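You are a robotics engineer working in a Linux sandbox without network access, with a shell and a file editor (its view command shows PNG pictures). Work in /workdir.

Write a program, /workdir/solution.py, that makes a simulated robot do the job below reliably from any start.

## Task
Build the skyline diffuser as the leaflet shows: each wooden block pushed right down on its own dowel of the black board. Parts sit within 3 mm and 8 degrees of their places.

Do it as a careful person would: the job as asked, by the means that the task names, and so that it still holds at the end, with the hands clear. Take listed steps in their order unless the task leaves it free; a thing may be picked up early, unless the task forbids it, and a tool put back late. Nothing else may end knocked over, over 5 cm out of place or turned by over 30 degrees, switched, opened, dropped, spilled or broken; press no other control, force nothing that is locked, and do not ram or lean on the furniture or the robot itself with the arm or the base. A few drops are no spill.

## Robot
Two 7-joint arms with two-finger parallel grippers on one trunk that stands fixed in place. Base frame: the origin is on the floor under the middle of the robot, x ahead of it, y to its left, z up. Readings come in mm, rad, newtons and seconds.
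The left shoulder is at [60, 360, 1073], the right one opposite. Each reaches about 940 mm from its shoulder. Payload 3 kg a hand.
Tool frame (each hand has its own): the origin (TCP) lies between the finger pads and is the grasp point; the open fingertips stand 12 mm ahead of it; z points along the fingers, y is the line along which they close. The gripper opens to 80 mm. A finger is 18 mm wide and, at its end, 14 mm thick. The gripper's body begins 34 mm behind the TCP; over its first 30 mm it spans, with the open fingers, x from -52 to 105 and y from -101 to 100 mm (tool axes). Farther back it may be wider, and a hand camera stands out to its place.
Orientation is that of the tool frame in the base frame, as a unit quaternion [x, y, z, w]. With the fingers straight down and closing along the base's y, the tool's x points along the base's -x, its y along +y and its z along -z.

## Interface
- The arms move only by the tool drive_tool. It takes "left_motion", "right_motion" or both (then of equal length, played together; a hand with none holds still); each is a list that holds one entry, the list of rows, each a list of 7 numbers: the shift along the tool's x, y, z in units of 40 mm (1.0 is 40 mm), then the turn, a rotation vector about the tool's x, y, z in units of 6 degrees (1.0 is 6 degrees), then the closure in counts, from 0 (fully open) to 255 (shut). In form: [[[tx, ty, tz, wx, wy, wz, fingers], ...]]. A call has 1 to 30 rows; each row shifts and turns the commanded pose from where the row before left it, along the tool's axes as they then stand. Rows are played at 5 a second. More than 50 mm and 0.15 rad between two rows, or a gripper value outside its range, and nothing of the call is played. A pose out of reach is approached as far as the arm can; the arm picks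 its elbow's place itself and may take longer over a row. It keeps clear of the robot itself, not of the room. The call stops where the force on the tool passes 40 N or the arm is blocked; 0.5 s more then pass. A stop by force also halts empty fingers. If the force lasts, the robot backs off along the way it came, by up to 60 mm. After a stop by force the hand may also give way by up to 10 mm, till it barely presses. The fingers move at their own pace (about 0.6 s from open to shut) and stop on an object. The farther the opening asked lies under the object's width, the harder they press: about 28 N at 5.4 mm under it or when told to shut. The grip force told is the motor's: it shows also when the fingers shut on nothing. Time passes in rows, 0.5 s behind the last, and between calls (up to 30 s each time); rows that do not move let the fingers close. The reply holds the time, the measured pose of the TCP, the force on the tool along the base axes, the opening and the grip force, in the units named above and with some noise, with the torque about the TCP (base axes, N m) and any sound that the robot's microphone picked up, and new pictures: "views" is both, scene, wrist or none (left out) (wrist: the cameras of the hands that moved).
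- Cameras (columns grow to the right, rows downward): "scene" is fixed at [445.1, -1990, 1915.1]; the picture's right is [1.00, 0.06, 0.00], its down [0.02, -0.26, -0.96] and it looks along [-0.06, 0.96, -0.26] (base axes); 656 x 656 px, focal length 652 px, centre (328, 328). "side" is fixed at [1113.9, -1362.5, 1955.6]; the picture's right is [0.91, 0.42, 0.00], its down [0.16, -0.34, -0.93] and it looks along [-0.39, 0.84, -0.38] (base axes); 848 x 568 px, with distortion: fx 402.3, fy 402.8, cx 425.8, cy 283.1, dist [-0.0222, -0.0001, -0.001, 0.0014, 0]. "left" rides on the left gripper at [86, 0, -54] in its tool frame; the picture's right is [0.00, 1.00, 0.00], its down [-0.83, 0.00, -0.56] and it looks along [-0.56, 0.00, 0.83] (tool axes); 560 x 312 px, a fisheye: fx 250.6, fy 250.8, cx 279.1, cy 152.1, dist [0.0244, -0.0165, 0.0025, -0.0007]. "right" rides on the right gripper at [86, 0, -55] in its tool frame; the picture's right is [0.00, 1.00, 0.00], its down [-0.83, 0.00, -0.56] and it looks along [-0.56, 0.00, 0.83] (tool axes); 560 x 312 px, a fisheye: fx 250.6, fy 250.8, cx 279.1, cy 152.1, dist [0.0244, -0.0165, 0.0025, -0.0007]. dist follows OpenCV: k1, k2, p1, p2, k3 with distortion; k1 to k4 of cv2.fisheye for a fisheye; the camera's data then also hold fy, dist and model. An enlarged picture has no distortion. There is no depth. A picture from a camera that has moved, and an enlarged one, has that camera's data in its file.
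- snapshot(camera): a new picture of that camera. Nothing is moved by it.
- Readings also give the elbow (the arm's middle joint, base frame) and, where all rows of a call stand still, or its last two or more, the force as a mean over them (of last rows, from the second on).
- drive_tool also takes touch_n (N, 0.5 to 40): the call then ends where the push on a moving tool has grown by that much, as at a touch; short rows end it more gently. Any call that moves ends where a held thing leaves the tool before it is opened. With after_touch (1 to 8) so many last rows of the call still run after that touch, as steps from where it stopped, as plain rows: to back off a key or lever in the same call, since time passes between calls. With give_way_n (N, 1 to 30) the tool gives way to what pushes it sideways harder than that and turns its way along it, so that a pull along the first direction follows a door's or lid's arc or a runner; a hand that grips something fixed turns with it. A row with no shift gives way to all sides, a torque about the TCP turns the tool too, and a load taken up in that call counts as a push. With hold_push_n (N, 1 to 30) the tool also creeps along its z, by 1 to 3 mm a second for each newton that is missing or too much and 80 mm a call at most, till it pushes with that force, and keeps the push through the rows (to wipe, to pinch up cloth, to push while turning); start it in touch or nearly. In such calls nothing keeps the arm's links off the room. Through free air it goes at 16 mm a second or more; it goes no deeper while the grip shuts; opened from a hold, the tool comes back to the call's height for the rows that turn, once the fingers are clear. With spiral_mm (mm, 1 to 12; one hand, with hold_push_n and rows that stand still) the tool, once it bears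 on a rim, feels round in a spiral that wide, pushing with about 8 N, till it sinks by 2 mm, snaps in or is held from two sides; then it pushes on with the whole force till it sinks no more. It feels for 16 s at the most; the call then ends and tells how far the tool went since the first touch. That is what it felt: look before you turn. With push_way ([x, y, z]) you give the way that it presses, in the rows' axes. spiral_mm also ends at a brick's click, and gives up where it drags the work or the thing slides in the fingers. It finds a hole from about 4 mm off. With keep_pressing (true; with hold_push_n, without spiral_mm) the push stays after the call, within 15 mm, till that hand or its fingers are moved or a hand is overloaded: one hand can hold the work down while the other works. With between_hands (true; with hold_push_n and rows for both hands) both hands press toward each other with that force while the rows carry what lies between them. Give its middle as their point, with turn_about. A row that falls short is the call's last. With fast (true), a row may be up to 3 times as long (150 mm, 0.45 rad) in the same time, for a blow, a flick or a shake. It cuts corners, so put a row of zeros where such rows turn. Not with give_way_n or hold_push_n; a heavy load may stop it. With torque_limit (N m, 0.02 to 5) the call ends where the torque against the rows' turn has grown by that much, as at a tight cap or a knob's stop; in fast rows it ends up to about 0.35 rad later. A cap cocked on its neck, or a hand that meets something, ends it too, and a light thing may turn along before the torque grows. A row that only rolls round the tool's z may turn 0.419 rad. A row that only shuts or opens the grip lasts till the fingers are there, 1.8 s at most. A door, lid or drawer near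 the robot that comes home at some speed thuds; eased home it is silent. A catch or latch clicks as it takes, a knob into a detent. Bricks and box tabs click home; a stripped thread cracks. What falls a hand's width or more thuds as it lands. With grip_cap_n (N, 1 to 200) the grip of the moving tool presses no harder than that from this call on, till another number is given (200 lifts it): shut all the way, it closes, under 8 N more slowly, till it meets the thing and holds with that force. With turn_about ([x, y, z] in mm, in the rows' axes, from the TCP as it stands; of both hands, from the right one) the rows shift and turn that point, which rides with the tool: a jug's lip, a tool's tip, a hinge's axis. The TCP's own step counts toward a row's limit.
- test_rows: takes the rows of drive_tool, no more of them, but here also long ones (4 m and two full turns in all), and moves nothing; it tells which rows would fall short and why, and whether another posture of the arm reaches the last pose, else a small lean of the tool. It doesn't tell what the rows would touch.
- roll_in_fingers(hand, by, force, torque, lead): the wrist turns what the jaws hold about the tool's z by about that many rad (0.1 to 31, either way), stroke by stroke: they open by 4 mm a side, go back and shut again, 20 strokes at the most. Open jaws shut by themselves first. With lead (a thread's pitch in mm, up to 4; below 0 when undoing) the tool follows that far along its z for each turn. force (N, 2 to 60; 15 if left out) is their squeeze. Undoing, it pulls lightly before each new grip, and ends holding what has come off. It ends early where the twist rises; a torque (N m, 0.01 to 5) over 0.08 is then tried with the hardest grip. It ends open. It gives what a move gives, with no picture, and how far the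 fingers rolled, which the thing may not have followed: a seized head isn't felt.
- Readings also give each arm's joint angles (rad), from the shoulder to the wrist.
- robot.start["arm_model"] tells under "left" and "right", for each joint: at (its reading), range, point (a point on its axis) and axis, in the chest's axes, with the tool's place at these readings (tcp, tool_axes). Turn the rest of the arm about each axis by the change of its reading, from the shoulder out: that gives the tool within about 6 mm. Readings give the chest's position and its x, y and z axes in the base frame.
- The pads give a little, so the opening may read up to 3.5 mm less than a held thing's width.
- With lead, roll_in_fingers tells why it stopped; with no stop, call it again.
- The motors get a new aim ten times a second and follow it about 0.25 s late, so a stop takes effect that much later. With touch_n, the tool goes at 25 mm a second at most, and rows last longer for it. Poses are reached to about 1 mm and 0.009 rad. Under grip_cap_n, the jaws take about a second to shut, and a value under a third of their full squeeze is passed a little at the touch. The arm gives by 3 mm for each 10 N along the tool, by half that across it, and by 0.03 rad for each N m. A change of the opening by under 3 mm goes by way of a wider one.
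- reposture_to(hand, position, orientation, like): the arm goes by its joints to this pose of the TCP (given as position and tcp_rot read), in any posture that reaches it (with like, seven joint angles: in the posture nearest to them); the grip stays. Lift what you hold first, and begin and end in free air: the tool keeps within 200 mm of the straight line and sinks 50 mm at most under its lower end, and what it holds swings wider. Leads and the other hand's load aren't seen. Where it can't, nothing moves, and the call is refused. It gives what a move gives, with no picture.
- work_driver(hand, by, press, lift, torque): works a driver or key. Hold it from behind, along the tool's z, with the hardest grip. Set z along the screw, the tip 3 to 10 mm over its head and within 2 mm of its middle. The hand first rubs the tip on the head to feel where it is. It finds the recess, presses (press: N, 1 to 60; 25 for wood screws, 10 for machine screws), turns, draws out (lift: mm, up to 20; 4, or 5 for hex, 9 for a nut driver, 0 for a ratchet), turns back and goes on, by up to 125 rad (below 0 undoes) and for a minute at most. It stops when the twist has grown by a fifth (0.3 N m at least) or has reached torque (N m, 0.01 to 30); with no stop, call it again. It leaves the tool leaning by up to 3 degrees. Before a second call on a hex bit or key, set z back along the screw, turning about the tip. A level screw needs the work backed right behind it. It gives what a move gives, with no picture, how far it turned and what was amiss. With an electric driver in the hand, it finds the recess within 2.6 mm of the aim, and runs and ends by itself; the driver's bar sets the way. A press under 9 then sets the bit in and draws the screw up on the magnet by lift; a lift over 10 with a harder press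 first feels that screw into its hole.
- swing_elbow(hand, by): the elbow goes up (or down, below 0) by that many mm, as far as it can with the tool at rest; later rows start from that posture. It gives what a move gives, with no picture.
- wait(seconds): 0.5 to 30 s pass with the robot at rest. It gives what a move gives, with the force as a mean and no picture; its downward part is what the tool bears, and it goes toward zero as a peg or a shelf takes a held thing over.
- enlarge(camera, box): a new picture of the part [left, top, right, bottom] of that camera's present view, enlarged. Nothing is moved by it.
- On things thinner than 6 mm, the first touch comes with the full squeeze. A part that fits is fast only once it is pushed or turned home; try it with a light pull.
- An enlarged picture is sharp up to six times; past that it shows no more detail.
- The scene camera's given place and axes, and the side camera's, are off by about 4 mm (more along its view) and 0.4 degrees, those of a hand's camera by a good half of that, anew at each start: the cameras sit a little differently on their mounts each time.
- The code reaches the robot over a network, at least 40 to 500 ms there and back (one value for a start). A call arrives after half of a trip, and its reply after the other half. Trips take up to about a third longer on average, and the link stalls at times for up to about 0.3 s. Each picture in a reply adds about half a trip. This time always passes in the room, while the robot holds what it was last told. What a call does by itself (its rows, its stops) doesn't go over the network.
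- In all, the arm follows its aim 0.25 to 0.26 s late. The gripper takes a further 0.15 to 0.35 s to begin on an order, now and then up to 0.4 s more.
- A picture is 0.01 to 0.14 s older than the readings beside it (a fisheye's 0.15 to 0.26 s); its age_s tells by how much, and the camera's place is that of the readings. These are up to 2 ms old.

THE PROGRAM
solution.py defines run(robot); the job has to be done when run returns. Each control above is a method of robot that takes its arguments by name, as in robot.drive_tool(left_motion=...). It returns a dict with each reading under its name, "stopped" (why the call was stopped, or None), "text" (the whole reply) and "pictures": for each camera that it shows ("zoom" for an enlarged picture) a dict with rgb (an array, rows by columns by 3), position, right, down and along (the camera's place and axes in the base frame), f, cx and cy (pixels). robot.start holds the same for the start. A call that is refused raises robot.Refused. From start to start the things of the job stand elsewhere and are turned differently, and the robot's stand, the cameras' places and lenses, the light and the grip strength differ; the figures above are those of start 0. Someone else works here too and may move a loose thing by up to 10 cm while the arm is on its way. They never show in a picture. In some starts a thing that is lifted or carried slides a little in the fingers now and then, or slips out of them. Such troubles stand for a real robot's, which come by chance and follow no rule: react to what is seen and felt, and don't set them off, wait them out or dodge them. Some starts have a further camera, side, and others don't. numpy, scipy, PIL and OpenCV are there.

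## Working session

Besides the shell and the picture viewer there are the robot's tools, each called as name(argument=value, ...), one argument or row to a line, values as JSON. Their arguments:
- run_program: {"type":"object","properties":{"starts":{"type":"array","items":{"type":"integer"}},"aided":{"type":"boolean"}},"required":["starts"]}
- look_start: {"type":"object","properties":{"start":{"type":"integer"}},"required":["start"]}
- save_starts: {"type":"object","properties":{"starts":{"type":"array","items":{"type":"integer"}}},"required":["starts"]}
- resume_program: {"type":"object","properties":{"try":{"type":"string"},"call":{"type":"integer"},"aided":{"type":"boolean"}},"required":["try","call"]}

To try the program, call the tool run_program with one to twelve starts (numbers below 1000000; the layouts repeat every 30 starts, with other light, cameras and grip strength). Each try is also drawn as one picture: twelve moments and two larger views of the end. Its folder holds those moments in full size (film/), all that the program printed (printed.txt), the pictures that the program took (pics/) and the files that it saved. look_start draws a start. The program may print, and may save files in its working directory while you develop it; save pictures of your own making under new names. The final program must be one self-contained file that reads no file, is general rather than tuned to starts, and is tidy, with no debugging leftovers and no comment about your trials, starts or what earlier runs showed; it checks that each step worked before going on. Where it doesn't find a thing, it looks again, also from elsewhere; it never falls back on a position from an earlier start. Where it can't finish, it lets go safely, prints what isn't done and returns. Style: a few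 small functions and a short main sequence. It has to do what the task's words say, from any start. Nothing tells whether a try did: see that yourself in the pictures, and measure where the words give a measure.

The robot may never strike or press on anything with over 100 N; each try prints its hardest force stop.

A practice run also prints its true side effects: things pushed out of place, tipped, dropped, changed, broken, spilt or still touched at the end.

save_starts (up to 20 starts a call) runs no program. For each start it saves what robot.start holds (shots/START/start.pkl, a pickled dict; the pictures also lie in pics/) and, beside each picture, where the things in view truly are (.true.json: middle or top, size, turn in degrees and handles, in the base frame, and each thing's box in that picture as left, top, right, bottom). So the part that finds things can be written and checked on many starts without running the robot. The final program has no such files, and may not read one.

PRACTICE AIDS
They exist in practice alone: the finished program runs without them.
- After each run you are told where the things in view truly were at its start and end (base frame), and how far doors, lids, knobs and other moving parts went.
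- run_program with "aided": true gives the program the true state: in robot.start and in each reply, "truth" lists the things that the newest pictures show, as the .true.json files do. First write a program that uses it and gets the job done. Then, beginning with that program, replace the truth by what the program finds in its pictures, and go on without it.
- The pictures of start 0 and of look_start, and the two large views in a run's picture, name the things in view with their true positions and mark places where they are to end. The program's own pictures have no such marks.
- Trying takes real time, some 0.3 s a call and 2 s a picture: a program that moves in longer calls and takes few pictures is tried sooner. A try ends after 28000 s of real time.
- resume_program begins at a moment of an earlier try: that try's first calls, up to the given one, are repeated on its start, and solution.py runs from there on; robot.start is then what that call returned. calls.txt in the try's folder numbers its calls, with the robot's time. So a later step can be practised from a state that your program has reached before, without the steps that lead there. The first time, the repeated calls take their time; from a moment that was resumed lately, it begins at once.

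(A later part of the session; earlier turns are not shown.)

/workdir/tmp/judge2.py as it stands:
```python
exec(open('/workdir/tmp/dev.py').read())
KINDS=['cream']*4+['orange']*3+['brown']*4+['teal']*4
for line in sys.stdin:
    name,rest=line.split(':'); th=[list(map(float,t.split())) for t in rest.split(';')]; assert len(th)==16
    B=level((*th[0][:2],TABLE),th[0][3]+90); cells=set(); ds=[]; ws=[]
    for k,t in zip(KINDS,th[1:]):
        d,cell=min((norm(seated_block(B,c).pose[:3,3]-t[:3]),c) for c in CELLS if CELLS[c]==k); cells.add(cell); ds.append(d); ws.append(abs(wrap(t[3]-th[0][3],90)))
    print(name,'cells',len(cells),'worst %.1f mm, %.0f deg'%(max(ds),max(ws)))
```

run_program(
  starts=[117,118,119,121,126,128],
)

```text
start 117: the program ran to its end; ended at 788 s after 418 calls; force stops 0; side effects: none; picture: runs/018_start117/film.png
truly, at the start (base frame, mm): dowel board middle [774.0, 12.0, 760.0], turned -101.0 degrees; cream block middle [773.0, 187.0, 760.0], turned -90.0 degrees; cream block middle [773.0, -167.0, 760.0], turned -90.0 degrees; cream block middle [773.0, 331.0, 760.0], turned -90.0 degrees; cream block middle [773.0, -311.0, 760.0], turned -90.0 degrees; orange block middle [773.0, -239.0, 772.0], turned -90.0 degrees; orange block middle [773.0, 259.0, 772.0], turned -90.0 degrees; orange block middle [773.0, -383.0, 772.0], turned -90.0 degrees; brown block middle [670.0, 385.0, 780.0], turned -156.0 degrees; brown block middle [847.0, 187.0, 785.0], turned -90.0 degrees; brown block middle [847.0, -167.0, 785.0], turned -90.0 degrees; brown block middle [847.0, 331.0, 785.0], turned -90.0 degrees; teal block middle [847.0, -311.0, 797.0], turned -90.0 degrees; teal block middle [847.0, -239.0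, 797.0], turned -90.0 degrees; teal block middle [847.0, 259.0, 797.0], turned -90.0 degrees; teal block middle [847.0, -383.0, 797.0], turned -90.0 degrees
truly, at the end (base frame, mm): dowel board middle [668.0, 15.0, 760.0], turned -100.0 degrees; cream block middle [651.0, 39.0, 780.0], turned -100.0 degrees; cream block middle [603.0, 5.0, 780.0], turned -100.0 degrees; cream block middle [699.0, 73.0, 780.0], turned -100.0 degrees; cream block middle [718.0, -57.0, 780.0], turned -100.0 degrees; orange block middle [725.0, -16.0, 792.0], turned -10.0 degrees; orange block middle [691.0, 32.0, 792.0], turned -99.0 degrees; orange block middle [636.0, -43.0, 792.0], turned -99.0 degrees; brown block middle [658.0, 80.0, 805.0], turned 170.0 degrees; brown block middle [733.0, 25.0, 805.0], turned -100.0 degrees; brown block middle [685.0, -9.0, 805.0], turned -99.0 degrees; brown block middle [595.0, -36.0, 805.0], turned 170.0 degrees; teal block middle [644.0, -2.0, 817.0], turned -98.0 degrees; teal block middle [610.0, 46.0, 817.0], turned -10.0 degrees; teal block middle [740.0, 66.0, 817.0], turned 170.0 degrees; teal block middle [677.0, -50.0, 817.0], turned -10.0 degrees
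Looking again, since the brown block is not between the fingers.
All blocks are down on their dowels.

start 118: the program ran to its end; ended at 725 s after 387 calls; force stops 0; side effects: none; picture: runs/018_start118/film.png
truly, at the start (base frame, mm): dowel board middle [808.0, 17.0, 760.0], turned -83.0 degrees; cream block middle [775.0, 203.0, 760.0], turned -92.0 degrees; cream block middle [769.0, -173.0, 760.0], turned -83.0 degrees; cream block middle [780.0, 347.0, 760.0], turned -92.0 degrees; cream block middle [785.0, -316.0, 760.0], turned -83.0 degrees; orange block middle [777.0, -245.0, 772.0], turned -83.0 degrees; orange block middle [777.0, 275.0, 772.0], turned -92.0 degrees; orange block middle [793.0, -388.0, 772.0], turned -83.0 degrees; brown block middle [783.0, 419.0, 785.0], turned -92.0 degrees; brown block middle [849.0, 201.0, 785.0], turned -92.0 degrees; brown block middle [842.0, -165.0, 785.0], turned -83.0 degrees; brown block middle [854.0, 344.0, 785.0], turned -92.0 degrees; teal block middle [859.0, -308.0, 797.0], turned -83.0 degrees; teal block middle [851.0, -236.0, 797.0], turned -83.0 degrees; teal block middle [851.0, 272.0, 797.0], turned -92.0 degrees; teal block middle [867.0, -380.0, 797.0], turned -83.0 degrees
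truly, at the end (base frame, mm): dowel board middle [666.0, 18.0, 760.0], turned -83.0 degrees; cream block middle [643.0, 36.0, 780.0], turned -83.0 degrees; cream block middle [607.0, -10.0, 780.0], turned -82.0 degrees; cream block middle [679.0, 82.0, 780.0], turned -84.0 degrees; cream block middle [736.0, -36.0, 780.0], turned -84.0 degrees; orange block middle [684.0, 41.0, 792.0], turned -84.0 degrees; orange block middle [730.0, 5.0, 792.0], turned -173.0 degrees; orange block middle [653.0, -46.0, 792.0], turned -83.0 degrees; brown block middle [638.0, 77.0, 805.0], turned -83.0 degrees; brown block middle [689.0, 0.0, 805.0], turned -83.0 degrees; brown block middle [612.0, -52.0, 805.0], turned -82.0 degrees; brown block middle [725.0, 46.0, 805.0], turned -174.0 degrees; teal block middle [694.0, -41.0, 817.0], turned -83.0 degrees; teal block middle [602.0, 31.0, 817.0], turned -83.0 degrees; teal block middle [720.0, 87.0, 817.0], turned -172.0 degrees; teal block middle [648.0, -5.0, 817.0], turned -83.0 degrees
All blocks are down on their dowels.

start 119: the program ran to its end; ended at 710 s after 354 calls; force stops 0; side effects: none; picture: runs/018_start119/film.png
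truly, at the start (base frame, mm): dowel board middle [830.0, 29.0, 760.0], turned -90.0 degrees; cream block middle [773.0, 187.0, 760.0], turned -90.0 degrees; cream block middle [773.0, -167.0, 760.0], turned -90.0 degrees; cream block middle [773.0, 331.0, 760.0], turned -90.0 degrees; cream block middle [773.0, -311.0, 760.0], turned -90.0 degrees; orange block middle [773.0, -239.0, 772.0], turned -90.0 degrees; orange block middle [773.0, 259.0, 772.0], turned -90.0 degrees; orange block middle [773.0, -383.0, 772.0], turned -90.0 degrees; brown block middle [674.0, 304.0, 780.0], turned 176.0 degrees; brown block middle [847.0, 187.0, 785.0], turned -90.0 degrees; brown block middle [847.0, -167.0, 785.0], turned -90.0 degrees; brown block middle [843.0, 356.0, 785.0], turned -141.0 degrees; teal block middle [847.0, -311.0, 797.0], turned -90.0 degrees; teal block middle [847.0, -239.0, 797.0], turned -90.0 degrees; teal block middle [847.0, 259.0, 797.0], turned -90.0 degrees; teal block middle [847.0, -383.0, 797.0], turned -90.0 degrees
truly, at the end (base frame, mm): dowel board middle [665.0, 31.0, 760.0], turned -89.0 degrees; cream block middle [644.0, 51.0, 780.0], turned -88.0 degrees; cream block middle [603.0, 9.0, 780.0], turned -86.0 degrees; cream block middle [685.0, 93.0, 780.0], turned -90.0 degrees; cream block middle [728.0, -31.0, 780.0], turned -89.0 degrees; orange block middle [728.0, 11.0, 792.0], turned 1.0 degrees; orange block middle [685.0, 52.0, 792.0], turned -90.0 degrees; orange block middle [645.0, -32.0, 792.0], turned -89.0 degrees; brown block middle [727.0, 52.0, 805.0], turned -179.0 degrees; brown block middle [686.0, 10.0, 805.0], turned -89.0 degrees; brown block middle [604.0, -33.0, 805.0], turned -90.0 degrees;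 brown block middle [643.0, 93.0, 805.0], turned -87.0 degrees; teal block middle [645.0, 9.0, 817.0], turned -87.0 degrees; teal block middle [602.0, 50.0, 817.0], turned -87.0 degrees; teal block middle [726.0, 94.0, 817.0], turned -179.0 degrees; teal block middle [687.0, -31.0, 817.0], turned 1.0 degrees
All blocks are down on their dowels.

start 121: the program ran to its end; ended at 713 s after 357 calls; force stops 0; side effects: none; picture: runs/018_start121/film.png
truly, at the start (base frame, mm): dowel board middle [762.0, 7.0, 760.0], turned -92.0 degrees; cream block middle [769.0, 199.0, 760.0], turned -94.0 degrees; cream block middle [769.0, -181.0, 760.0], turned -85.0 degrees; cream block middle [779.0, 343.0, 760.0], turned -94.0 degrees; cream block middle [780.0, -325.0, 760.0], turned -85.0 degrees; orange block middle [774.0, -253.0, 772.0], turned -85.0 degrees; orange block middle [774.0, 271.0, 772.0], turned -94.0 degrees; orange block middle [786.0, -396.0, 772.0], turned -85.0 degrees; brown block middle [785.0, 415.0, 785.0], turned -94.0 degrees; brown block middle [843.0, 194.0, 785.0], turned -94.0 degrees; brown block middle [842.0, -175.0, 785.0], turned -85.0 degrees; brown block middle [853.0, 338.0, 785.0], turned -94.0 degrees; teal block middle [854.0, -319.0, 797.0], turned -85.0 degrees; teal block middle [848.0, -247.0, 797.0], turned -85.0 degrees; teal block middle [848.0, 266.0, 797.0], turned -94.0 degrees; teal block middle [860.0, -390.0, 797.0], turned -85.0 degrees
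truly, at the end (base frame, mm): dowel board middle [666.0, 11.0, 760.0], turned -91.0 degrees; cream block middle [646.0, 31.0, 780.0], turned -91.0 degrees; cream block middle [603.0, -9.0, 780.0], turned -90.0 degrees; cream block middle [688.0, 72.0, 780.0], turned -91.0 degrees; cream block middle [727.0, -53.0, 780.0], turned -91.0 degrees; orange block middle [728.0, -11.0, 792.0], turned -1.0 degrees; orange block middle [687.0, 31.0, 792.0], turned -91.0 degrees; orange block middle [644.0, -52.0, 792.0], turned -91.0 degrees; brown block middle [646.0, 73.0, 805.0], turned -92.0 degrees; brown block middle [686.0, -11.0, 805.0], turned -91.0 degrees; brown block middle [602.0, -51.0, 805.0], turned -91.0 degrees; brown block middle [729.0, 30.0, 805.0], turned 179.0 degrees; teal block middle [645.0, -10.0, 817.0], turned -90.0 degrees; teal block middle [604.0, 32.0, 817.0], turned -91.0 degrees; teal block middle [729.0, 72.0, 817.0], turned 179.0 degrees; teal block middle [686.0, -52.0, 817.0], turned -1.0 degrees
All blocks are down on their dowels.

start 126: the program ran to its end; ended at 883 s after 395 calls; force stops 0; side effects: none; picture: runs/018_start126/film.png
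truly, at the start (base frame, mm): dowel board middle [805.0, 80.0, 760.0], turned -90.0 degrees; cream block middle [773.0, 237.0, 760.0], turned -90.0 degrees; cream block middle [773.0, -117.0, 760.0], turned -90.0 degrees; cream block middle [773.0, 381.0, 760.0], turned -90.0 degrees; cream block middle [773.0, -261.0, 760.0], turned -90.0 degrees; orange block middle [773.0, -189.0, 772.0], turned -90.0 degrees; orange block middle [773.0, 309.0, 772.0], turned -90.0 degrees; orange block middle [773.0, -333.0, 772.0], turned -90.0 degrees; brown block middle [773.0, 453.0, 785.0], turned -90.0 degrees; brown block middle [847.0, 237.0, 785.0], turned -90.0 degrees; brown block middle [847.0, -117.0, 785.0], turned -90.0 degrees; brown block middle [847.0, 381.0, 785.0], turned -90.0 degrees; teal block middle [847.0, -261.0, 797.0], turned -90.0 degrees; teal block middle [847.0, -189.0, 797.0], turned -90.0 degrees; teal block middle [847.0, 309.0, 797.0], turned -90.0 degrees; teal block middle [847.0, -333.0, 797.0], turned -90.0 degrees
truly, at the end (base frame, mm): dowel board middle [663.0, 80.0, 760.0], turned -91.0 degrees; cream block middle [643.0, 101.0, 780.0], turned -91.0 degrees; cream block middle [601.0, 60.0, 780.0], turned -91.0 degrees; cream block middle [685.0, 142.0, 780.0], turned -90.0 degrees; cream block middle [725.0, 17.0, 780.0], turned -91.0 degrees; orange block middle [725.0, 59.0, 792.0], turned -1.0 degrees; orange block middle [684.0, 101.0, 792.0], turned -91.0 degrees; orange block middle [642.0, 18.0, 792.0], turned -91.0 degrees; brown block middle [643.0, 143.0, 805.0], turned -91.0 degrees; brown block middle [684.0, 59.0, 805.0], turned -91.0 degrees; brown block middle [600.0, 19.0, 805.0], turned -91.0 degrees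; brown block middle [726.0, 100.0, 805.0], turned 179.0 degrees; teal block middle [642.0, 60.0, 817.0], turned -90.0 degrees; teal block middle [601.0, 102.0, 817.0], turned -90.0 degrees; teal block middle [726.0, 142.0, 817.0], turned 178.0 degrees; teal block middle [683.0, 18.0, 817.0], turned 0.0 degrees
Looking again, since the brown block is not between the fingers.
All blocks are down on their dowels.

start 128: the program ran to its end; ended at 880 s after 432 calls; force stops 0; side effects: none; picture: runs/018_start128/film.png
truly, at the start (base frame, mm): dowel board middle [839.0, 4.0, 760.0], turned -5.0 degrees; cream block middle [773.0, 207.0, 760.0], turned -89.0 degrees; cream block middle [773.0, -167.0, 760.0], turned -90.0 degrees; cream block middle [772.0, 351.0, 760.0], turned -89.0 degrees; cream block middle [773.0, -311.0, 760.0], turned -90.0 degrees; orange block middle [773.0, -239.0, 772.0], turned -90.0 degrees; orange block middle [772.0, 279.0, 772.0], turned -89.0 degrees; orange block middle [773.0, -383.0, 772.0], turned -90.0 degrees; brown block middle [665.0, 407.0, 780.0], turned 173.0 degrees; brown block middle [847.0, 208.0, 785.0], turned -89.0 degrees; brown block middle [847.0, -167.0, 785.0], turned -90.0 degrees; brown block middle [846.0, 352.0, 785.0], turned -89.0 degrees; teal block middle [847.0, -311.0, 797.0], turned -90.0 degrees; teal block middle [847.0, -239.0, 797.0], turned -90.0 degrees; teal block middle [846.0, 280.0, 797.0], turned -89.0 degrees; teal block middle [847.0, -383.0, 797.0], turned -90.0 degrees
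truly, at the end (base frame, mm): dowel board middle [665.0, 7.0, 760.0], turned -4.0 degrees; cream block middle [605.0, 32.0, 780.0], turned -95.0 degrees; cream block middle [643.0, -12.0, 780.0], turned -94.0 degrees; cream block middle [732.0, 65.0, 780.0], turned -94.0 degrees; cream block middle [682.0, -56.0, 780.0], turned -94.0 degrees; orange block middle [690.0, 68.0, 792.0], turned -93.0 degrees; orange block middle [646.0, 30.0, 792.0], turned -93.0 degrees; orange block middle [726.0, -18.0, 792.0], turned -3.0 degrees; brown block middle [649.0, 71.0, 805.0], turned 176.0 degrees; brown block middle [723.0, -59.0, 805.0], turned 175.0 degrees; brown block middle [687.0, 27.0, 805.0], turned -93.0 degrees; brown block middle [602.0, -9.0, 805.0], turned 176.0 degrees; teal block middle [685.0, -15.0, 817.0], turned -4.0 degrees; teal block middle [729.0, 24.0, 817.0], turned -93.0 degrees; teal block middle [608.0, 74.0, 817.0], turned -94.0 degrees; teal block middle [640.0, -53.0, 817.0], turned -94.0 degrees
Looking again, since the left arm did not arrive: out of reach.
All blocks are down on their dowels.
```

```bash
cd /workdir; export OMP_NUM_THREADS=1 OPENBLAS_NUM_THREADS=1; python3 tmp/judge2.py <<'E'
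117: 668 15 760 -100;651 39 780 -100;603 5 780 -100;699 73 780 -100;718 -57 780 -100;725 -16 792 -10;691 32 792 -99;636 -43 792 -99;658 80 805 170;733 25 805 -100;685 -9 805 -99;595 -36 805 170;644 -2 817 -98;610 46 817 -10;740 66 817 170;677 -50 817 -10
118: 666 18 760 -83;643 36 780 -83;607 -10 780 -82;679 82 780 -84;736 -36 780 -84;684 41 792 -84;730 5 792 -173;653 -46 792 -83;638 77 805 -83;689 0 805 -83;612 -52 805 -82;725 46 805 -174;694 -41 817 -83;602 31 817 -83;720 87 817 -172;648 -5 817 -83
119: 665 31 760 -89;644 51 780 -88;603 9 780 -86;685 93 780 -90;728 -31 780 -89;728 11 792 1;685 52 792 -90;645 -32 792 -89;727 52 805 -179;686 10 805 -89;604 -33 805 -90;643 93 805 -87;645 9 817 -87;602 50 817 -87;726 94 817 -179;687 -31 817 1
121: 666 11 760 -91;646 31 780 -91;603 -9 780 -90;688 72 780 -91;727 -53 780 -91;728 -11 792 -1;687 31 792 -91;644 -52 792 -91;646 73 805 -92;686 -11 805 -91;602 -51 805 -91;729 30 805 179;645 -10 817 -90;604 32 817 -91;729 72 817 179;686 -52 817 -1
126: 663 80 760 -91;643 101 780 -91;601 60 780 -91;685 142 780 -90;725 17 780 -91;725 59 792 -1;684 101 792 -91;642 18 792 -91;643 143 805 -91;684 59 805 -91;600 19 805 -91;726 100 805 179;642 60 817 -90;601 102 817 -90;726 142 817 178;683 18 817 0
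128: 665 7 760 -4;605 32 780 -95;643 -12 780 -94;732 65 780 -94;682 -56 780 -94;690 68 792 -93;646 30 792 -93;726 -18 792 -3;649 71 805 176;723 -59 805 175;687 27 805 -93;602 -9 805 176;685 -15 817 -4;729 24 817 -93;608 74 817 -94;640 -53 817 -94
E
ls runs/018_start128; cat runs/018_start128/printed.txt
```

```text
117 cells 15 worst 1.2 mm, 2 deg
118 cells 15 worst 0.7 mm, 1 deg
119 cells 15 worst 1.1 mm, 3 deg
121 cells 15 worst 1.2 mm, 1 deg
126 cells 15 worst 1.0 mm, 1 deg
128 cells 15 worst 1.1 mm, 1 deg
calls.txt
film
film.png
pics
printed.txt
solution.py
Looking again, since the left arm did not arrive: out of reach.
All blocks are down on their dowels.
```

View /workdir/runs/018_start128/film.png

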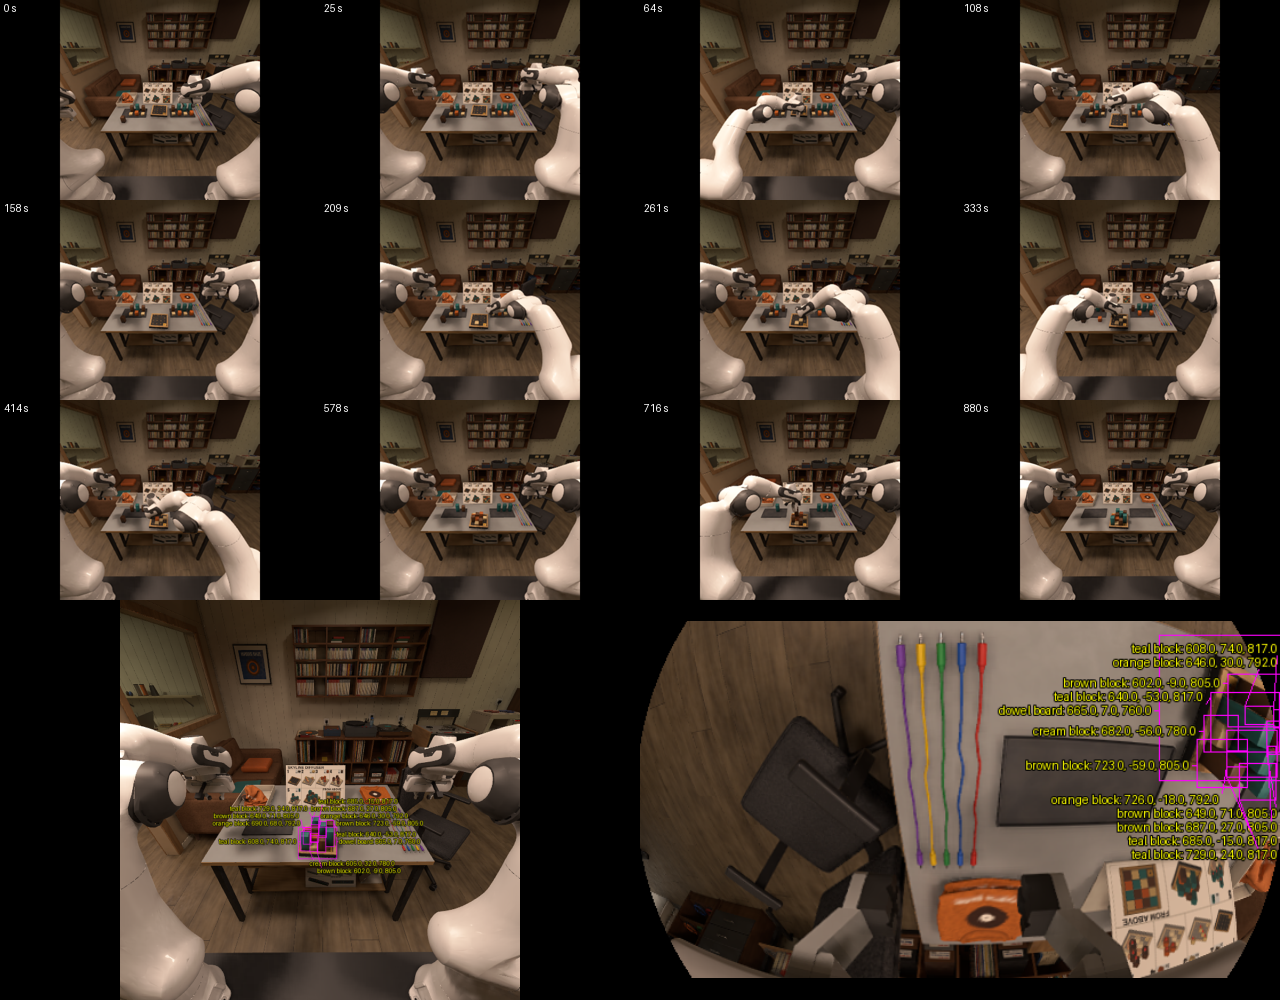

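```bash
cd /workdir; md5sum solution.py runs/018_start128/solution.py; ls runs | tail -14
```

```text
4be22e66046dff3c8cbc385e3e3c8f4b  solution.py
4be22e66046dff3c8cbc385e3e3c8f4b  runs/018_start128/solution.py
016_start4
016_start9
017_start107
017_start108
017_start110
017_start112
017_start114
017_start116
018_start117
018_start118
018_start119
018_start121
018_start126
018_start128
```

run_program(
  starts=[135,141,143,145,153,155],
)

```text
start 135: the program ran to its end; ended at 804 s after 416 calls; force stops 0; side effects: none; picture: runs/019_start135/film.png
truly, at the start (base frame, mm): dowel board middle [781.0, 119.0, 760.0], turned -85.0 degrees; cream block middle [773.0, 287.0, 760.0], turned -90.0 degrees; cream block middle [773.0, -67.0, 760.0], turned -90.0 degrees; cream block middle [773.0, 431.0, 760.0], turned -90.0 degrees; cream block middle [773.0, -211.0, 760.0], turned -90.0 degrees; orange block middle [773.0, -139.0, 772.0], turned -90.0 degrees; orange block middle [773.0, 359.0, 772.0], turned -90.0 degrees; orange block middle [773.0, -283.0, 772.0], turned -90.0 degrees; brown block middle [773.0, 503.0, 785.0], turned -90.0 degrees; brown block middle [847.0, 287.0, 785.0], turned -90.0 degrees; brown block middle [847.0, -67.0, 785.0], turned -90.0 degrees; brown block middle [846.0, 453.0, 785.0], turned -158.0 degrees; teal block middle [847.0, -211.0, 797.0], turned -90.0 degrees; teal block middle [847.0, -139.0, 797.0], turned -90.0 degrees; teal block middle [847.0, 359.0, 797.0], turned -90.0 degrees; teal block middle [847.0, -283.0, 797.0], turned -90.0 degrees
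truly, at the end (base frame, mm): dowel board middle [665.0, 119.0, 760.0], turned -85.0 degrees; cream block middle [642.0, 138.0, 780.0], turned -85.0 degrees; cream block middle [605.0, 93.0, 780.0], turned -85.0 degrees; cream block middle [680.0, 184.0, 780.0], turned -86.0 degrees; cream block middle [733.0, 63.0, 780.0], turned -83.0 degrees; orange block middle [729.0, 104.0, 792.0], turned -85.0 degrees; orange block middle [684.0, 142.0, 792.0], turned -85.0 degrees; orange block middle [650.0, 55.0, 792.0], turned -86.0 degrees; brown block middle [725.0, 146.0, 805.0], turned -85.0 degrees; brown block middle [609.0, 52.0, 805.0], turned 4.0 degrees; brown block middle [688.0, 101.0, 805.0], turned -86.0 degrees; brown block middle [638.0, 179.0, 805.0], turned -85.0 degrees; teal block middle [646.0, 97.0, 817.0], turned -86.0 degrees; teal block middle [601.0, 134.0, 817.0], turned -85.0 degrees; teal block middle [721.0, 187.0, 817.0], turned -174.0 degrees; teal block middle [691.0, 59.0, 817.0], turned 5.0 degrees
Looking again, since a block slipped out of the fingers.
All blocks are down on their dowels.

start 141: the program ran to its end; ended at 714 s after 381 calls; force stops 0; side effects: none; picture: runs/019_start141/film.png
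truly, at the start (base frame, mm): dowel board middle [789.0, 53.0, 760.0], turned -174.0 degrees; cream block middle [773.0, 237.0, 760.0], turned -90.0 degrees; cream block middle [773.0, -117.0, 760.0], turned -90.0 degrees; cream block middle [676.0, 341.0, 755.0], turned 170.0 degrees; cream block middle [773.0, -261.0, 760.0], turned -90.0 degrees; orange block middle [773.0, -189.0, 772.0], turned -90.0 degrees; orange block middle [773.0, 309.0, 772.0], turned -90.0 degrees; orange block middle [773.0, -333.0, 772.0], turned -90.0 degrees; brown block middle [647.0, 458.0, 780.0], turned -59.0 degrees; brown block middle [847.0, 237.0, 785.0], turned -90.0 degrees; brown block middle [847.0, -117.0, 785.0], turned -90.0 degrees; brown block middle [840.0, 432.0, 785.0], turned -178.0 degrees; teal block middle [847.0, -261.0, 797.0], turned -90.0 degrees; teal block middle [847.0, -189.0, 797.0], turned -90.0 degrees; teal block middle [847.0, 309.0, 797.0], turned -90.0 degrees; teal block middle [847.0, -333.0, 797.0], turned -90.0 degrees
truly, at the end (base frame, mm): dowel board middle [665.0, 53.0, 760.0], turned -175.0 degrees; cream block middle [683.0, 76.0, 780.0], turned -83.0 degrees; cream block middle [729.0, 38.0, 780.0], turned -85.0 degrees; cream block middle [638.0, 113.0, 780.0], turned -175.0 degrees; cream block middle [608.0, -15.0, 780.0], turned -87.0 degrees; orange block middle [687.0, 34.0, 792.0], turned -85.0 degrees; orange block middle [601.0, 68.0, 792.0], turned -85.0 degrees; orange block middle [650.0, -11.0, 792.0], turned -85.0 degrees; brown block middle [597.0, 109.0, 805.0], turned -174.0 degrees; brown block middle [646.0, 30.0, 805.0], turned -85.0 degrees; brown block middle [691.0, -7.0, 805.0], turned -86.0 degrees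; brown block middle [725.0, 79.0, 805.0], turned 95.0 degrees; teal block middle [605.0, 27.0, 817.0], turned -87.0 degrees; teal block middle [642.0, 72.0, 817.0], turned 5.0 degrees; teal block middle [679.0, 117.0, 817.0], turned -82.0 degrees; teal block middle [732.0, -3.0, 817.0], turned -85.0 degrees
All blocks are down on their dowels.

start 143: the program ran to its end; ended at 1124 s after 571 calls; force stops 0; side effects: none; picture: runs/019_start143/film.png
truly, at the start (base frame, mm): dowel board middle [772.0, -50.0, 760.0], turned -92.0 degrees; cream block middle [773.0, 137.0, 760.0], turned -90.0 degrees; cream block middle [773.0, -217.0, 760.0], turned -90.0 degrees; cream block middle [773.0, 281.0, 760.0], turned -90.0 degrees; cream block middle [773.0, -361.0, 760.0], turned -90.0 degrees; orange block middle [773.0, -289.0, 772.0], turned -90.0 degrees; orange block middle [773.0, 209.0, 772.0], turned -90.0 degrees; orange block middle [773.0, -433.0, 772.0], turned -90.0 degrees; brown block middle [773.0, 353.0, 785.0], turned -90.0 degrees; brown block middle [847.0, 137.0, 785.0], turned -90.0 degrees; brown block middle [847.0, -217.0, 785.0], turned -90.0 degrees; brown block middle [847.0, 281.0, 785.0], turned -90.0 degrees; teal block middle [847.0, -361.0, 797.0], turned -90.0 degrees; teal block middle [847.0, -289.0, 797.0], turned -90.0 degrees; teal block middle [847.0, 209.0, 797.0], turned -90.0 degrees; teal block middle [847.0, -433.0, 797.0], turned -90.0 degrees
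truly, at the end (base frame, mm): dowel board middle [663.0, -34.0, 760.0], turned -93.0 degrees; cream block middle [643.0, -12.0, 780.0], turned -92.0 degrees; cream block middle [600.0, -51.0, 780.0], turned -94.0 degrees; cream block middle [687.0, 28.0, 780.0], turned -93.0 degrees; cream block middle [722.0, -99.0, 780.0], turned -93.0 degrees; orange block middle [724.0, -57.0, 792.0], turned -2.0 degrees; orange block middle [685.0, -14.0, 792.0], turned -92.0 degrees; orange block middle [639.0, -95.0, 792.0], turned -93.0 degrees; brown block middle [645.0, 30.0, 805.0], turned -93.0 degrees; brown block middle [682.0, -56.0, 805.0], turned -93.0 degrees; brown block middle [597.0, -93.0, 805.0], turned -92.0 degrees; brown block middle [726.0, -16.0, 805.0], turned 177.0 degrees; teal block middle [641.0, -53.0, 817.0], turned -94.0 degrees; teal block middle [602.0, -10.0, 817.0], turned -92.0 degrees; teal block middle [728.0, 25.0, 817.0], turned 177.0 degrees; teal block middle [680.0, -97.0, 817.0], turned -2.0 degrees
Looking again, since the hand met something at the board's rail.
Looking again, since a block slipped out of the fingers.
Looking again, since a block slipped out of the fingers.
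All blocks are down on their dowels.

start 145: the program ran to its end; ended at 585 s after 288 calls; force stops 0; side effects: none; picture: runs/019_start145/film.png
truly, at the start (base frame, mm): dowel board middle [810.0, 114.0, 760.0], turned -87.0 degrees; cream block middle [773.0, 287.0, 760.0], turned -90.0 degrees; cream block middle [773.0, -67.0, 760.0], turned -90.0 degrees; cream block middle [773.0, 431.0, 760.0], turned -90.0 degrees; cream block middle [773.0, -211.0, 760.0], turned -90.0 degrees; orange block middle [773.0, -139.0, 772.0], turned -90.0 degrees; orange block middle [773.0, 359.0, 772.0], turned -90.0 degrees; orange block middle [773.0, -283.0, 772.0], turned -90.0 degrees; brown block middle [642.0, 512.0, 780.0], turned -25.0 degrees; brown block middle [847.0, 287.0, 785.0], turned -90.0 degrees; brown block middle [847.0, -67.0, 785.0], turned -90.0 degrees; brown block middle [847.0, 431.0, 785.0], turned -90.0 degrees; teal block middle [847.0, -211.0, 797.0], turned -90.0 degrees; teal block middle [847.0, -139.0, 797.0], turned -90.0 degrees; teal block middle [847.0, 359.0, 797.0], turned -90.0 degrees; teal block middle [847.0, -283.0, 797.0], turned -90.0 degrees
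truly, at the end (base frame, mm): dowel board middle [664.0, 115.0, 760.0], turned -88.0 degrees; cream block middle [642.0, 134.0, 780.0], turned -87.0 degrees; cream block middle [602.0, 91.0, 780.0], turned -88.0 degrees; cream block middle [682.0, 178.0, 780.0], turned -87.0 degrees; cream block middle [729.0, 55.0, 780.0], turned -88.0 degrees; orange block middle [683.0, 136.0, 792.0], turned -87.0 degrees; orange block middle [646.0, 51.0, 792.0], turned -178.0 degrees; orange block middle [727.0, 96.0, 792.0], turned 1.0 degrees; brown block middle [642.0, 512.0, 780.0], turned -25.0 degrees; brown block middle [847.0, 287.0, 785.0], turned -90.0 degrees; brown block middle [847.0, -67.0, 785.0], turned -90.0 degrees; brown block middle [847.0, 431.0, 785.0], turned -90.0 degrees; teal block middle [847.0, -211.0, 797.0], turned -90.0 degrees; teal block middle [847.0, -139.0, 797.0], turned -90.0 degrees; teal block middle [847.0, 359.0, 797.0], turned -90.0 degrees; teal block middle [847.0, -283.0, 797.0], turned -90.0 degrees
Looking again, since a block slipped out of the fingers.
Looking again, since the hand met something beside the block.
Looking again, since the orange block does not look right down.
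Looking again, since the left arm did not arrive: out of reach.
Looking again, since the left arm did not arrive: out of reach.
Looking again, since the left arm did not arrive: out of reach.
Looking again, since the left arm did not arrive: out of reach.
Looking again, since the left arm did not arrive: out of reach.
Not done; blocks that are not on their dowels: 1 orange, 4 brown, 4 teal

start 153: the program ran to its end; ended at 743 s after 389 calls; force stops 0; side effects: none; picture: runs/019_start153/film.png
truly, at the start (base frame, mm): dowel board middle [814.0, 9.0, 760.0], turned -83.0 degrees; cream block middle [773.0, 190.0, 760.0], turned -91.0 degrees; cream block middle [773.0, -167.0, 760.0], turned -90.0 degrees; cream block middle [775.0, 334.0, 760.0], turned -91.0 degrees; cream block middle [773.0, -311.0, 760.0], turned -90.0 degrees; orange block middle [773.0, -239.0, 772.0], turned -90.0 degrees; orange block middle [774.0, 262.0, 772.0], turned -91.0 degrees; orange block middle [773.0, -383.0, 772.0], turned -90.0 degrees; brown block middle [777.0, 406.0, 785.0], turned -91.0 degrees; brown block middle [847.0, 188.0, 785.0], turned -91.0 degrees; brown block middle [847.0, -167.0, 785.0], turned -90.0 degrees; brown block middle [849.0, 332.0, 785.0], turned -91.0 degrees; teal block middle [847.0, -311.0, 797.0], turned -90.0 degrees; teal block middle [847.0, -239.0, 797.0], turned -90.0 degrees; teal block middle [848.0, 260.0, 797.0], turned -91.0 degrees; teal block middle [847.0, -383.0, 797.0], turned -90.0 degrees
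truly, at the end (base frame, mm): dowel board middle [667.0, 8.0, 760.0], turned -83.0 degrees; cream block middle [643.0, 27.0, 780.0], turned -83.0 degrees; cream block middle [607.0, -20.0, 780.0], turned -84.0 degrees; cream block middle [680.0, 73.0, 780.0], turned -83.0 degrees; cream block middle [736.0, -46.0, 780.0], turned -85.0 degrees; orange block middle [731.0, -5.0, 792.0], turned 6.0 degrees; orange block middle [685.0, 32.0, 792.0], turned -84.0 degrees; orange block middle [654.0, -56.0, 792.0], turned -83.0 degrees; brown block middle [638.0, 68.0, 805.0], turned -83.0 degrees; brown block middle [613.0, -61.0, 805.0], turned -83.0 degrees; brown block middle [690.0, -9.0, 805.0], turned -84.0 degrees; brown block middle [726.0, 36.0, 805.0], turned -174.0 degrees; teal block middle [649.0, -15.0, 817.0], turned -84.0 degrees; teal block middle [602.0, 21.0, 817.0], turned -83.0 degrees; teal block middle [721.0, 78.0, 817.0], turned -174.0 degrees; teal block middle [695.0, -51.0, 817.0], turned 8.0 degrees
All blocks are down on their dowels.

start 155: the program ran to its end; ended at 818 s after 413 calls; force stops 0; side effects: none; picture: runs/019_start155/film.png
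truly, at the start (base frame, mm): dowel board middle [805.0, 28.0, 760.0], turned -90.0 degrees; cream block middle [773.0, 187.0, 760.0], turned -90.0 degrees; cream block middle [773.0, -167.0, 760.0], turned -90.0 degrees; cream block middle [773.0, 331.0, 760.0], turned -90.0 degrees; cream block middle [773.0, -311.0, 760.0], turned -90.0 degrees; orange block middle [773.0, -239.0, 772.0], turned -90.0 degrees; orange block middle [773.0, 259.0, 772.0], turned -90.0 degrees; orange block middle [773.0, -383.0, 772.0], turned -90.0 degrees; brown block middle [637.0, 413.0, 780.0], turned 8.0 degrees; brown block middle [847.0, 187.0, 785.0], turned -90.0 degrees; brown block middle [847.0, -167.0, 785.0], turned -90.0 degrees; brown block middle [847.0, 331.0, 785.0], turned -90.0 degrees; teal block middle [847.0, -311.0, 797.0], turned -90.0 degrees; teal block middle [847.0, -239.0, 797.0], turned -90.0 degrees; teal block middle [847.0, 259.0, 797.0], turned -90.0 degrees; teal block middle [847.0, -383.0, 797.0], turned -90.0 degrees
truly, at the end (base frame, mm): dowel board middle [666.0, 30.0, 760.0], turned -90.0 degrees; cream block middle [645.0, 51.0, 780.0], turned -90.0 degrees; cream block middle [604.0, 9.0, 780.0], turned -90.0 degrees; cream block middle [686.0, 93.0, 780.0], turned -89.0 degrees; cream block middle [728.0, -32.0, 780.0], turned -90.0 degrees; orange block middle [728.0, 10.0, 792.0], turned -1.0 degrees; orange block middle [687.0, 51.0, 792.0], turned -91.0 degrees; orange block middle [645.0, -32.0, 792.0], turned -90.0 degrees; brown block middle [645.0, 93.0, 805.0], turned 0.0 degrees; brown block middle [687.0, 10.0, 805.0], turned -91.0 degrees; brown block middle [604.0, -32.0, 805.0], turned -90.0 degrees; brown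 block middle [728.0, 52.0, 805.0], turned 179.0 degrees; teal block middle [645.0, 10.0, 817.0], turned -89.0 degrees; teal block middle [604.0, 51.0, 817.0], turned -90.0 degrees; teal block middle [728.0, 93.0, 817.0], turned -179.0 degrees; teal block middle [687.0, -32.0, 817.0], turned 1.0 degrees
Looking again, since a block slipped out of the fingers.
All blocks are down on their dowels.
```

```bash
cd /workdir; export OMP_NUM_THREADS=1 OPENBLAS_NUM_THREADS=1; python3 tmp/judge2.py <<'E'
135: 665 119 760 -85;642 138 780 -85;605 93 780 -85;680 184 780 -86;733 63 780 -83;729 104 792 -85;684 142 792 -85;650 55 792 -86;725 146 805 -85;609 52 805 4;688 101 805 -86;638 179 805 -85;646 97 817 -86;601 134 817 -85;721 187 817 -174;691 59 817 5
141: 665 53 760 -175;683 76 780 -83;729 38 780 -85;638 113 780 -175;608 -15 780 -87;687 34 792 -85;601 68 792 -85;650 -11 792 -85;597 109 805 -174;646 30 805 -85;691 -7 805 -86;725 79 805 95;605 27 817 -87;642 72 817 5;679 117 817 -82;732 -3 817 -85
143: 663 -34 760 -93;643 -12 780 -92;600 -51 780 -94;687 28 780 -93;722 -99 780 -93;724 -57 792 -2;685 -14 792 -92;639 -95 792 -93;645 30 805 -93;682 -56 805 -93;597 -93 805 -92;726 -16 805 177;641 -53 817 -94;602 -10 817 -92;728 25 817 177;680 -97 817 -2
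153: 667 8 760 -83;643 27 780 -83;607 -20 780 -84;680 73 780 -83;736 -46 780 -85;731 -5 792 6;685 32 792 -84;654 -56 792 -83;638 68 805 -83;613 -61 805 -83;690 -9 805 -84;726 36 805 -174;649 -15 817 -84;602 21 817 -83;721 78 817 -174;695 -51 817 8
155: 666 30 760 -90;645 51 780 -90;604 9 780 -90;686 93 780 -89;728 -32 780 -90;728 10 792 -1;687 51 792 -91;645 -32 792 -90;645 93 805 0;687 10 805 -91;604 -32 805 -90;728 52 805 179;645 10 817 -89;604 51 817 -90;728 93 817 -179;687 -32 817 1
145: 664 115 760 -88;642 134 780 -87;602 91 780 -88;682 178 780 -87;729 55 780 -88;683 136 792 -87;646 51 792 -178;727 96 792 1;642 512 780 -25;847 287 785 -90;847 -67 785 -90;847 431 785 -90;847 -211 797 -90;847 -139 797 -90;847 359 797 -90;847 -283 797 -90
E
ls runs/019_start145/pics | wc -l; ls runs/019_start145/pics | tail -50 | tr '\n' ' '; echo; tail -100 runs/019_start145/calls.txt | cut -c1-170; wc -l src/*
```

```text
135 cells 15 worst 1.2 mm, 2 deg
141 cells 15 worst 1.4 mm, 3 deg
143 cells 15 worst 1.1 mm, 1 deg
153 cells 15 worst 1.3 mm, 2 deg
155 cells 15 worst 1.3 mm, 1 deg
145 cells 12 worst 373.2 mm, 27 deg
148
192_zoom.json 192_zoom.png 201_zoom.json 201_zoom.png 207_zoom.json 207_zoom.png 215_zoom.json 215_zoom.png 218_zoom.json 218_zoom.png 220_zoom.json 220_zoom.png 224_zoom.json 224_zoom.png 226_zoom.json 226_zoom.png 228_zoom.json 228_zoom.png 231_zoom.json 231_zoom.png 233_zoom.json 233_zoom.png 235_zoom.json 235_zoom.png 239_zoom.json 239_zoom.png 243_zoom.json 243_zoom.png 246_zoom.json 246_zoom.png 253_zoom.json 253_zoom.png 264_zoom.json 264_zoom.png 268_zoom.json 268_zoom.png 271_zoom.json 271_zoom.png 275_zoom.json 275_zoom.png 283_zoom.json 283_zoom.png 289_zoom.json 289_zoom.png 292_zoom.json 292_zoom.png 295_zoom.json 295_zoom.png 304_zoom.json 304_zoom.png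 
189 406.7 s drive_tool
190 407.0 s enlarge
191 409.4 s drive_tool
192 409.7 s enlarge
193 412.0 s drive_tool
194 412.3 s enlarge
195 420.3 s drive_tool
196 420.6 s enlarge
197 423.7 s drive_tool
198 424.0 s enlarge
199 427.1 s drive_tool
200 427.4 s enlarge
201 431.0 s test_rows
202 432.4 s drive_tool
203 436.8 s drive_tool
204 437.1 s enlarge
205 438.5 s drive_tool
206 442.9 s drive_tool
207 443.2 s enlarge
208 445.5 s drive_tool
209 449.3 s drive_tool
210 449.5 s enlarge
211 451.5 s drive_tool
212 452.9 s drive_tool
213 455.4 s drive_tool
214 457.0 s drive_tool
215 458.4 s drive_tool
216 460.5 s drive_tool
217 460.7 s enlarge
218 462.7 s drive_tool
219 464.1 s drive_tool
220 466.5 s drive_tool
221 468.0 s drive_tool
222 470.2 s drive_tool
223 472.0 s drive_tool
224 474.6 s drive_tool
225 476.2 s drive_tool
226 477.4 s drive_tool
227 477.7 s enlarge
228 478.6 s test_rows
229 480.1 s drive_tool
230 484.5 s drive_tool
231 484.8 s enlarge
232 486.2 s drive_tool
233 490.7 s drive_tool
234 491.0 s enlarge
235 493.0 s drive_tool
236 497.4 s drive_tool
237 497.6 s enlarge
238 499.8 s drive_tool
239 501.3 s drive_tool
240 505.6 s drive_tool
241 507.4 s drive_tool
242 509.9 s drive_tool
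243 511.4 s drive_tool
244 512.6 s drive_tool
245 512.9 s enlarge
246 518.9 s drive_tool
247 519.1 s test_rows
248 521.7 s drive_tool
249 525.4 s drive_tool
250 525.7 s enlarge
251 527.0 s drive_tool
252 532.6 s drive_tool
253 532.9 s enlarge
254 535.3 s drive_tool
255 541.7 s drive_tool
256 542.0 s enlarge
257 544.4 s drive_tool
258 546.8 s drive_tool
259 549.8 s drive_tool
260 551.5 s drive_tool
261 553.5 s drive_tool
262 555.3 s drive_tool
263 556.6 s drive_tool
264 556.9 s enlarge
265 558.6 s drive_tool
266 559.6 s drive_tool
267 561.1 s drive_tool
268 563.3 s drive_tool
269 564.3 s drive_tool
270 565.3 s drive_tool
271 566.3 s drive_tool
272 567.7 s drive_tool
273 568.6 s drive_tool
274 569.6 s drive_tool
275 570.6 s drive_tool
276 571.6 s drive_tool
277 572.6 s drive_tool
278 573.6 s drive_tool
279 574.5 s drive_tool
280 575.5 s drive_tool
281 576.6 s drive_tool
282 577.6 s drive_tool
283 578.6 s drive_tool
284 579.6 s drive_tool
285 580.7 s drive_tool
286 582.2 s drive_tool
287 583.8 s drive_tool
288 584.8 s drive_tool
  209 src/a_base.py
  387 src/b_vision.py
  250 src/c_arm.py
  226 src/d_table.py
  296 src/e_job.py
  102 src/z_dev.py
 1470 total
```

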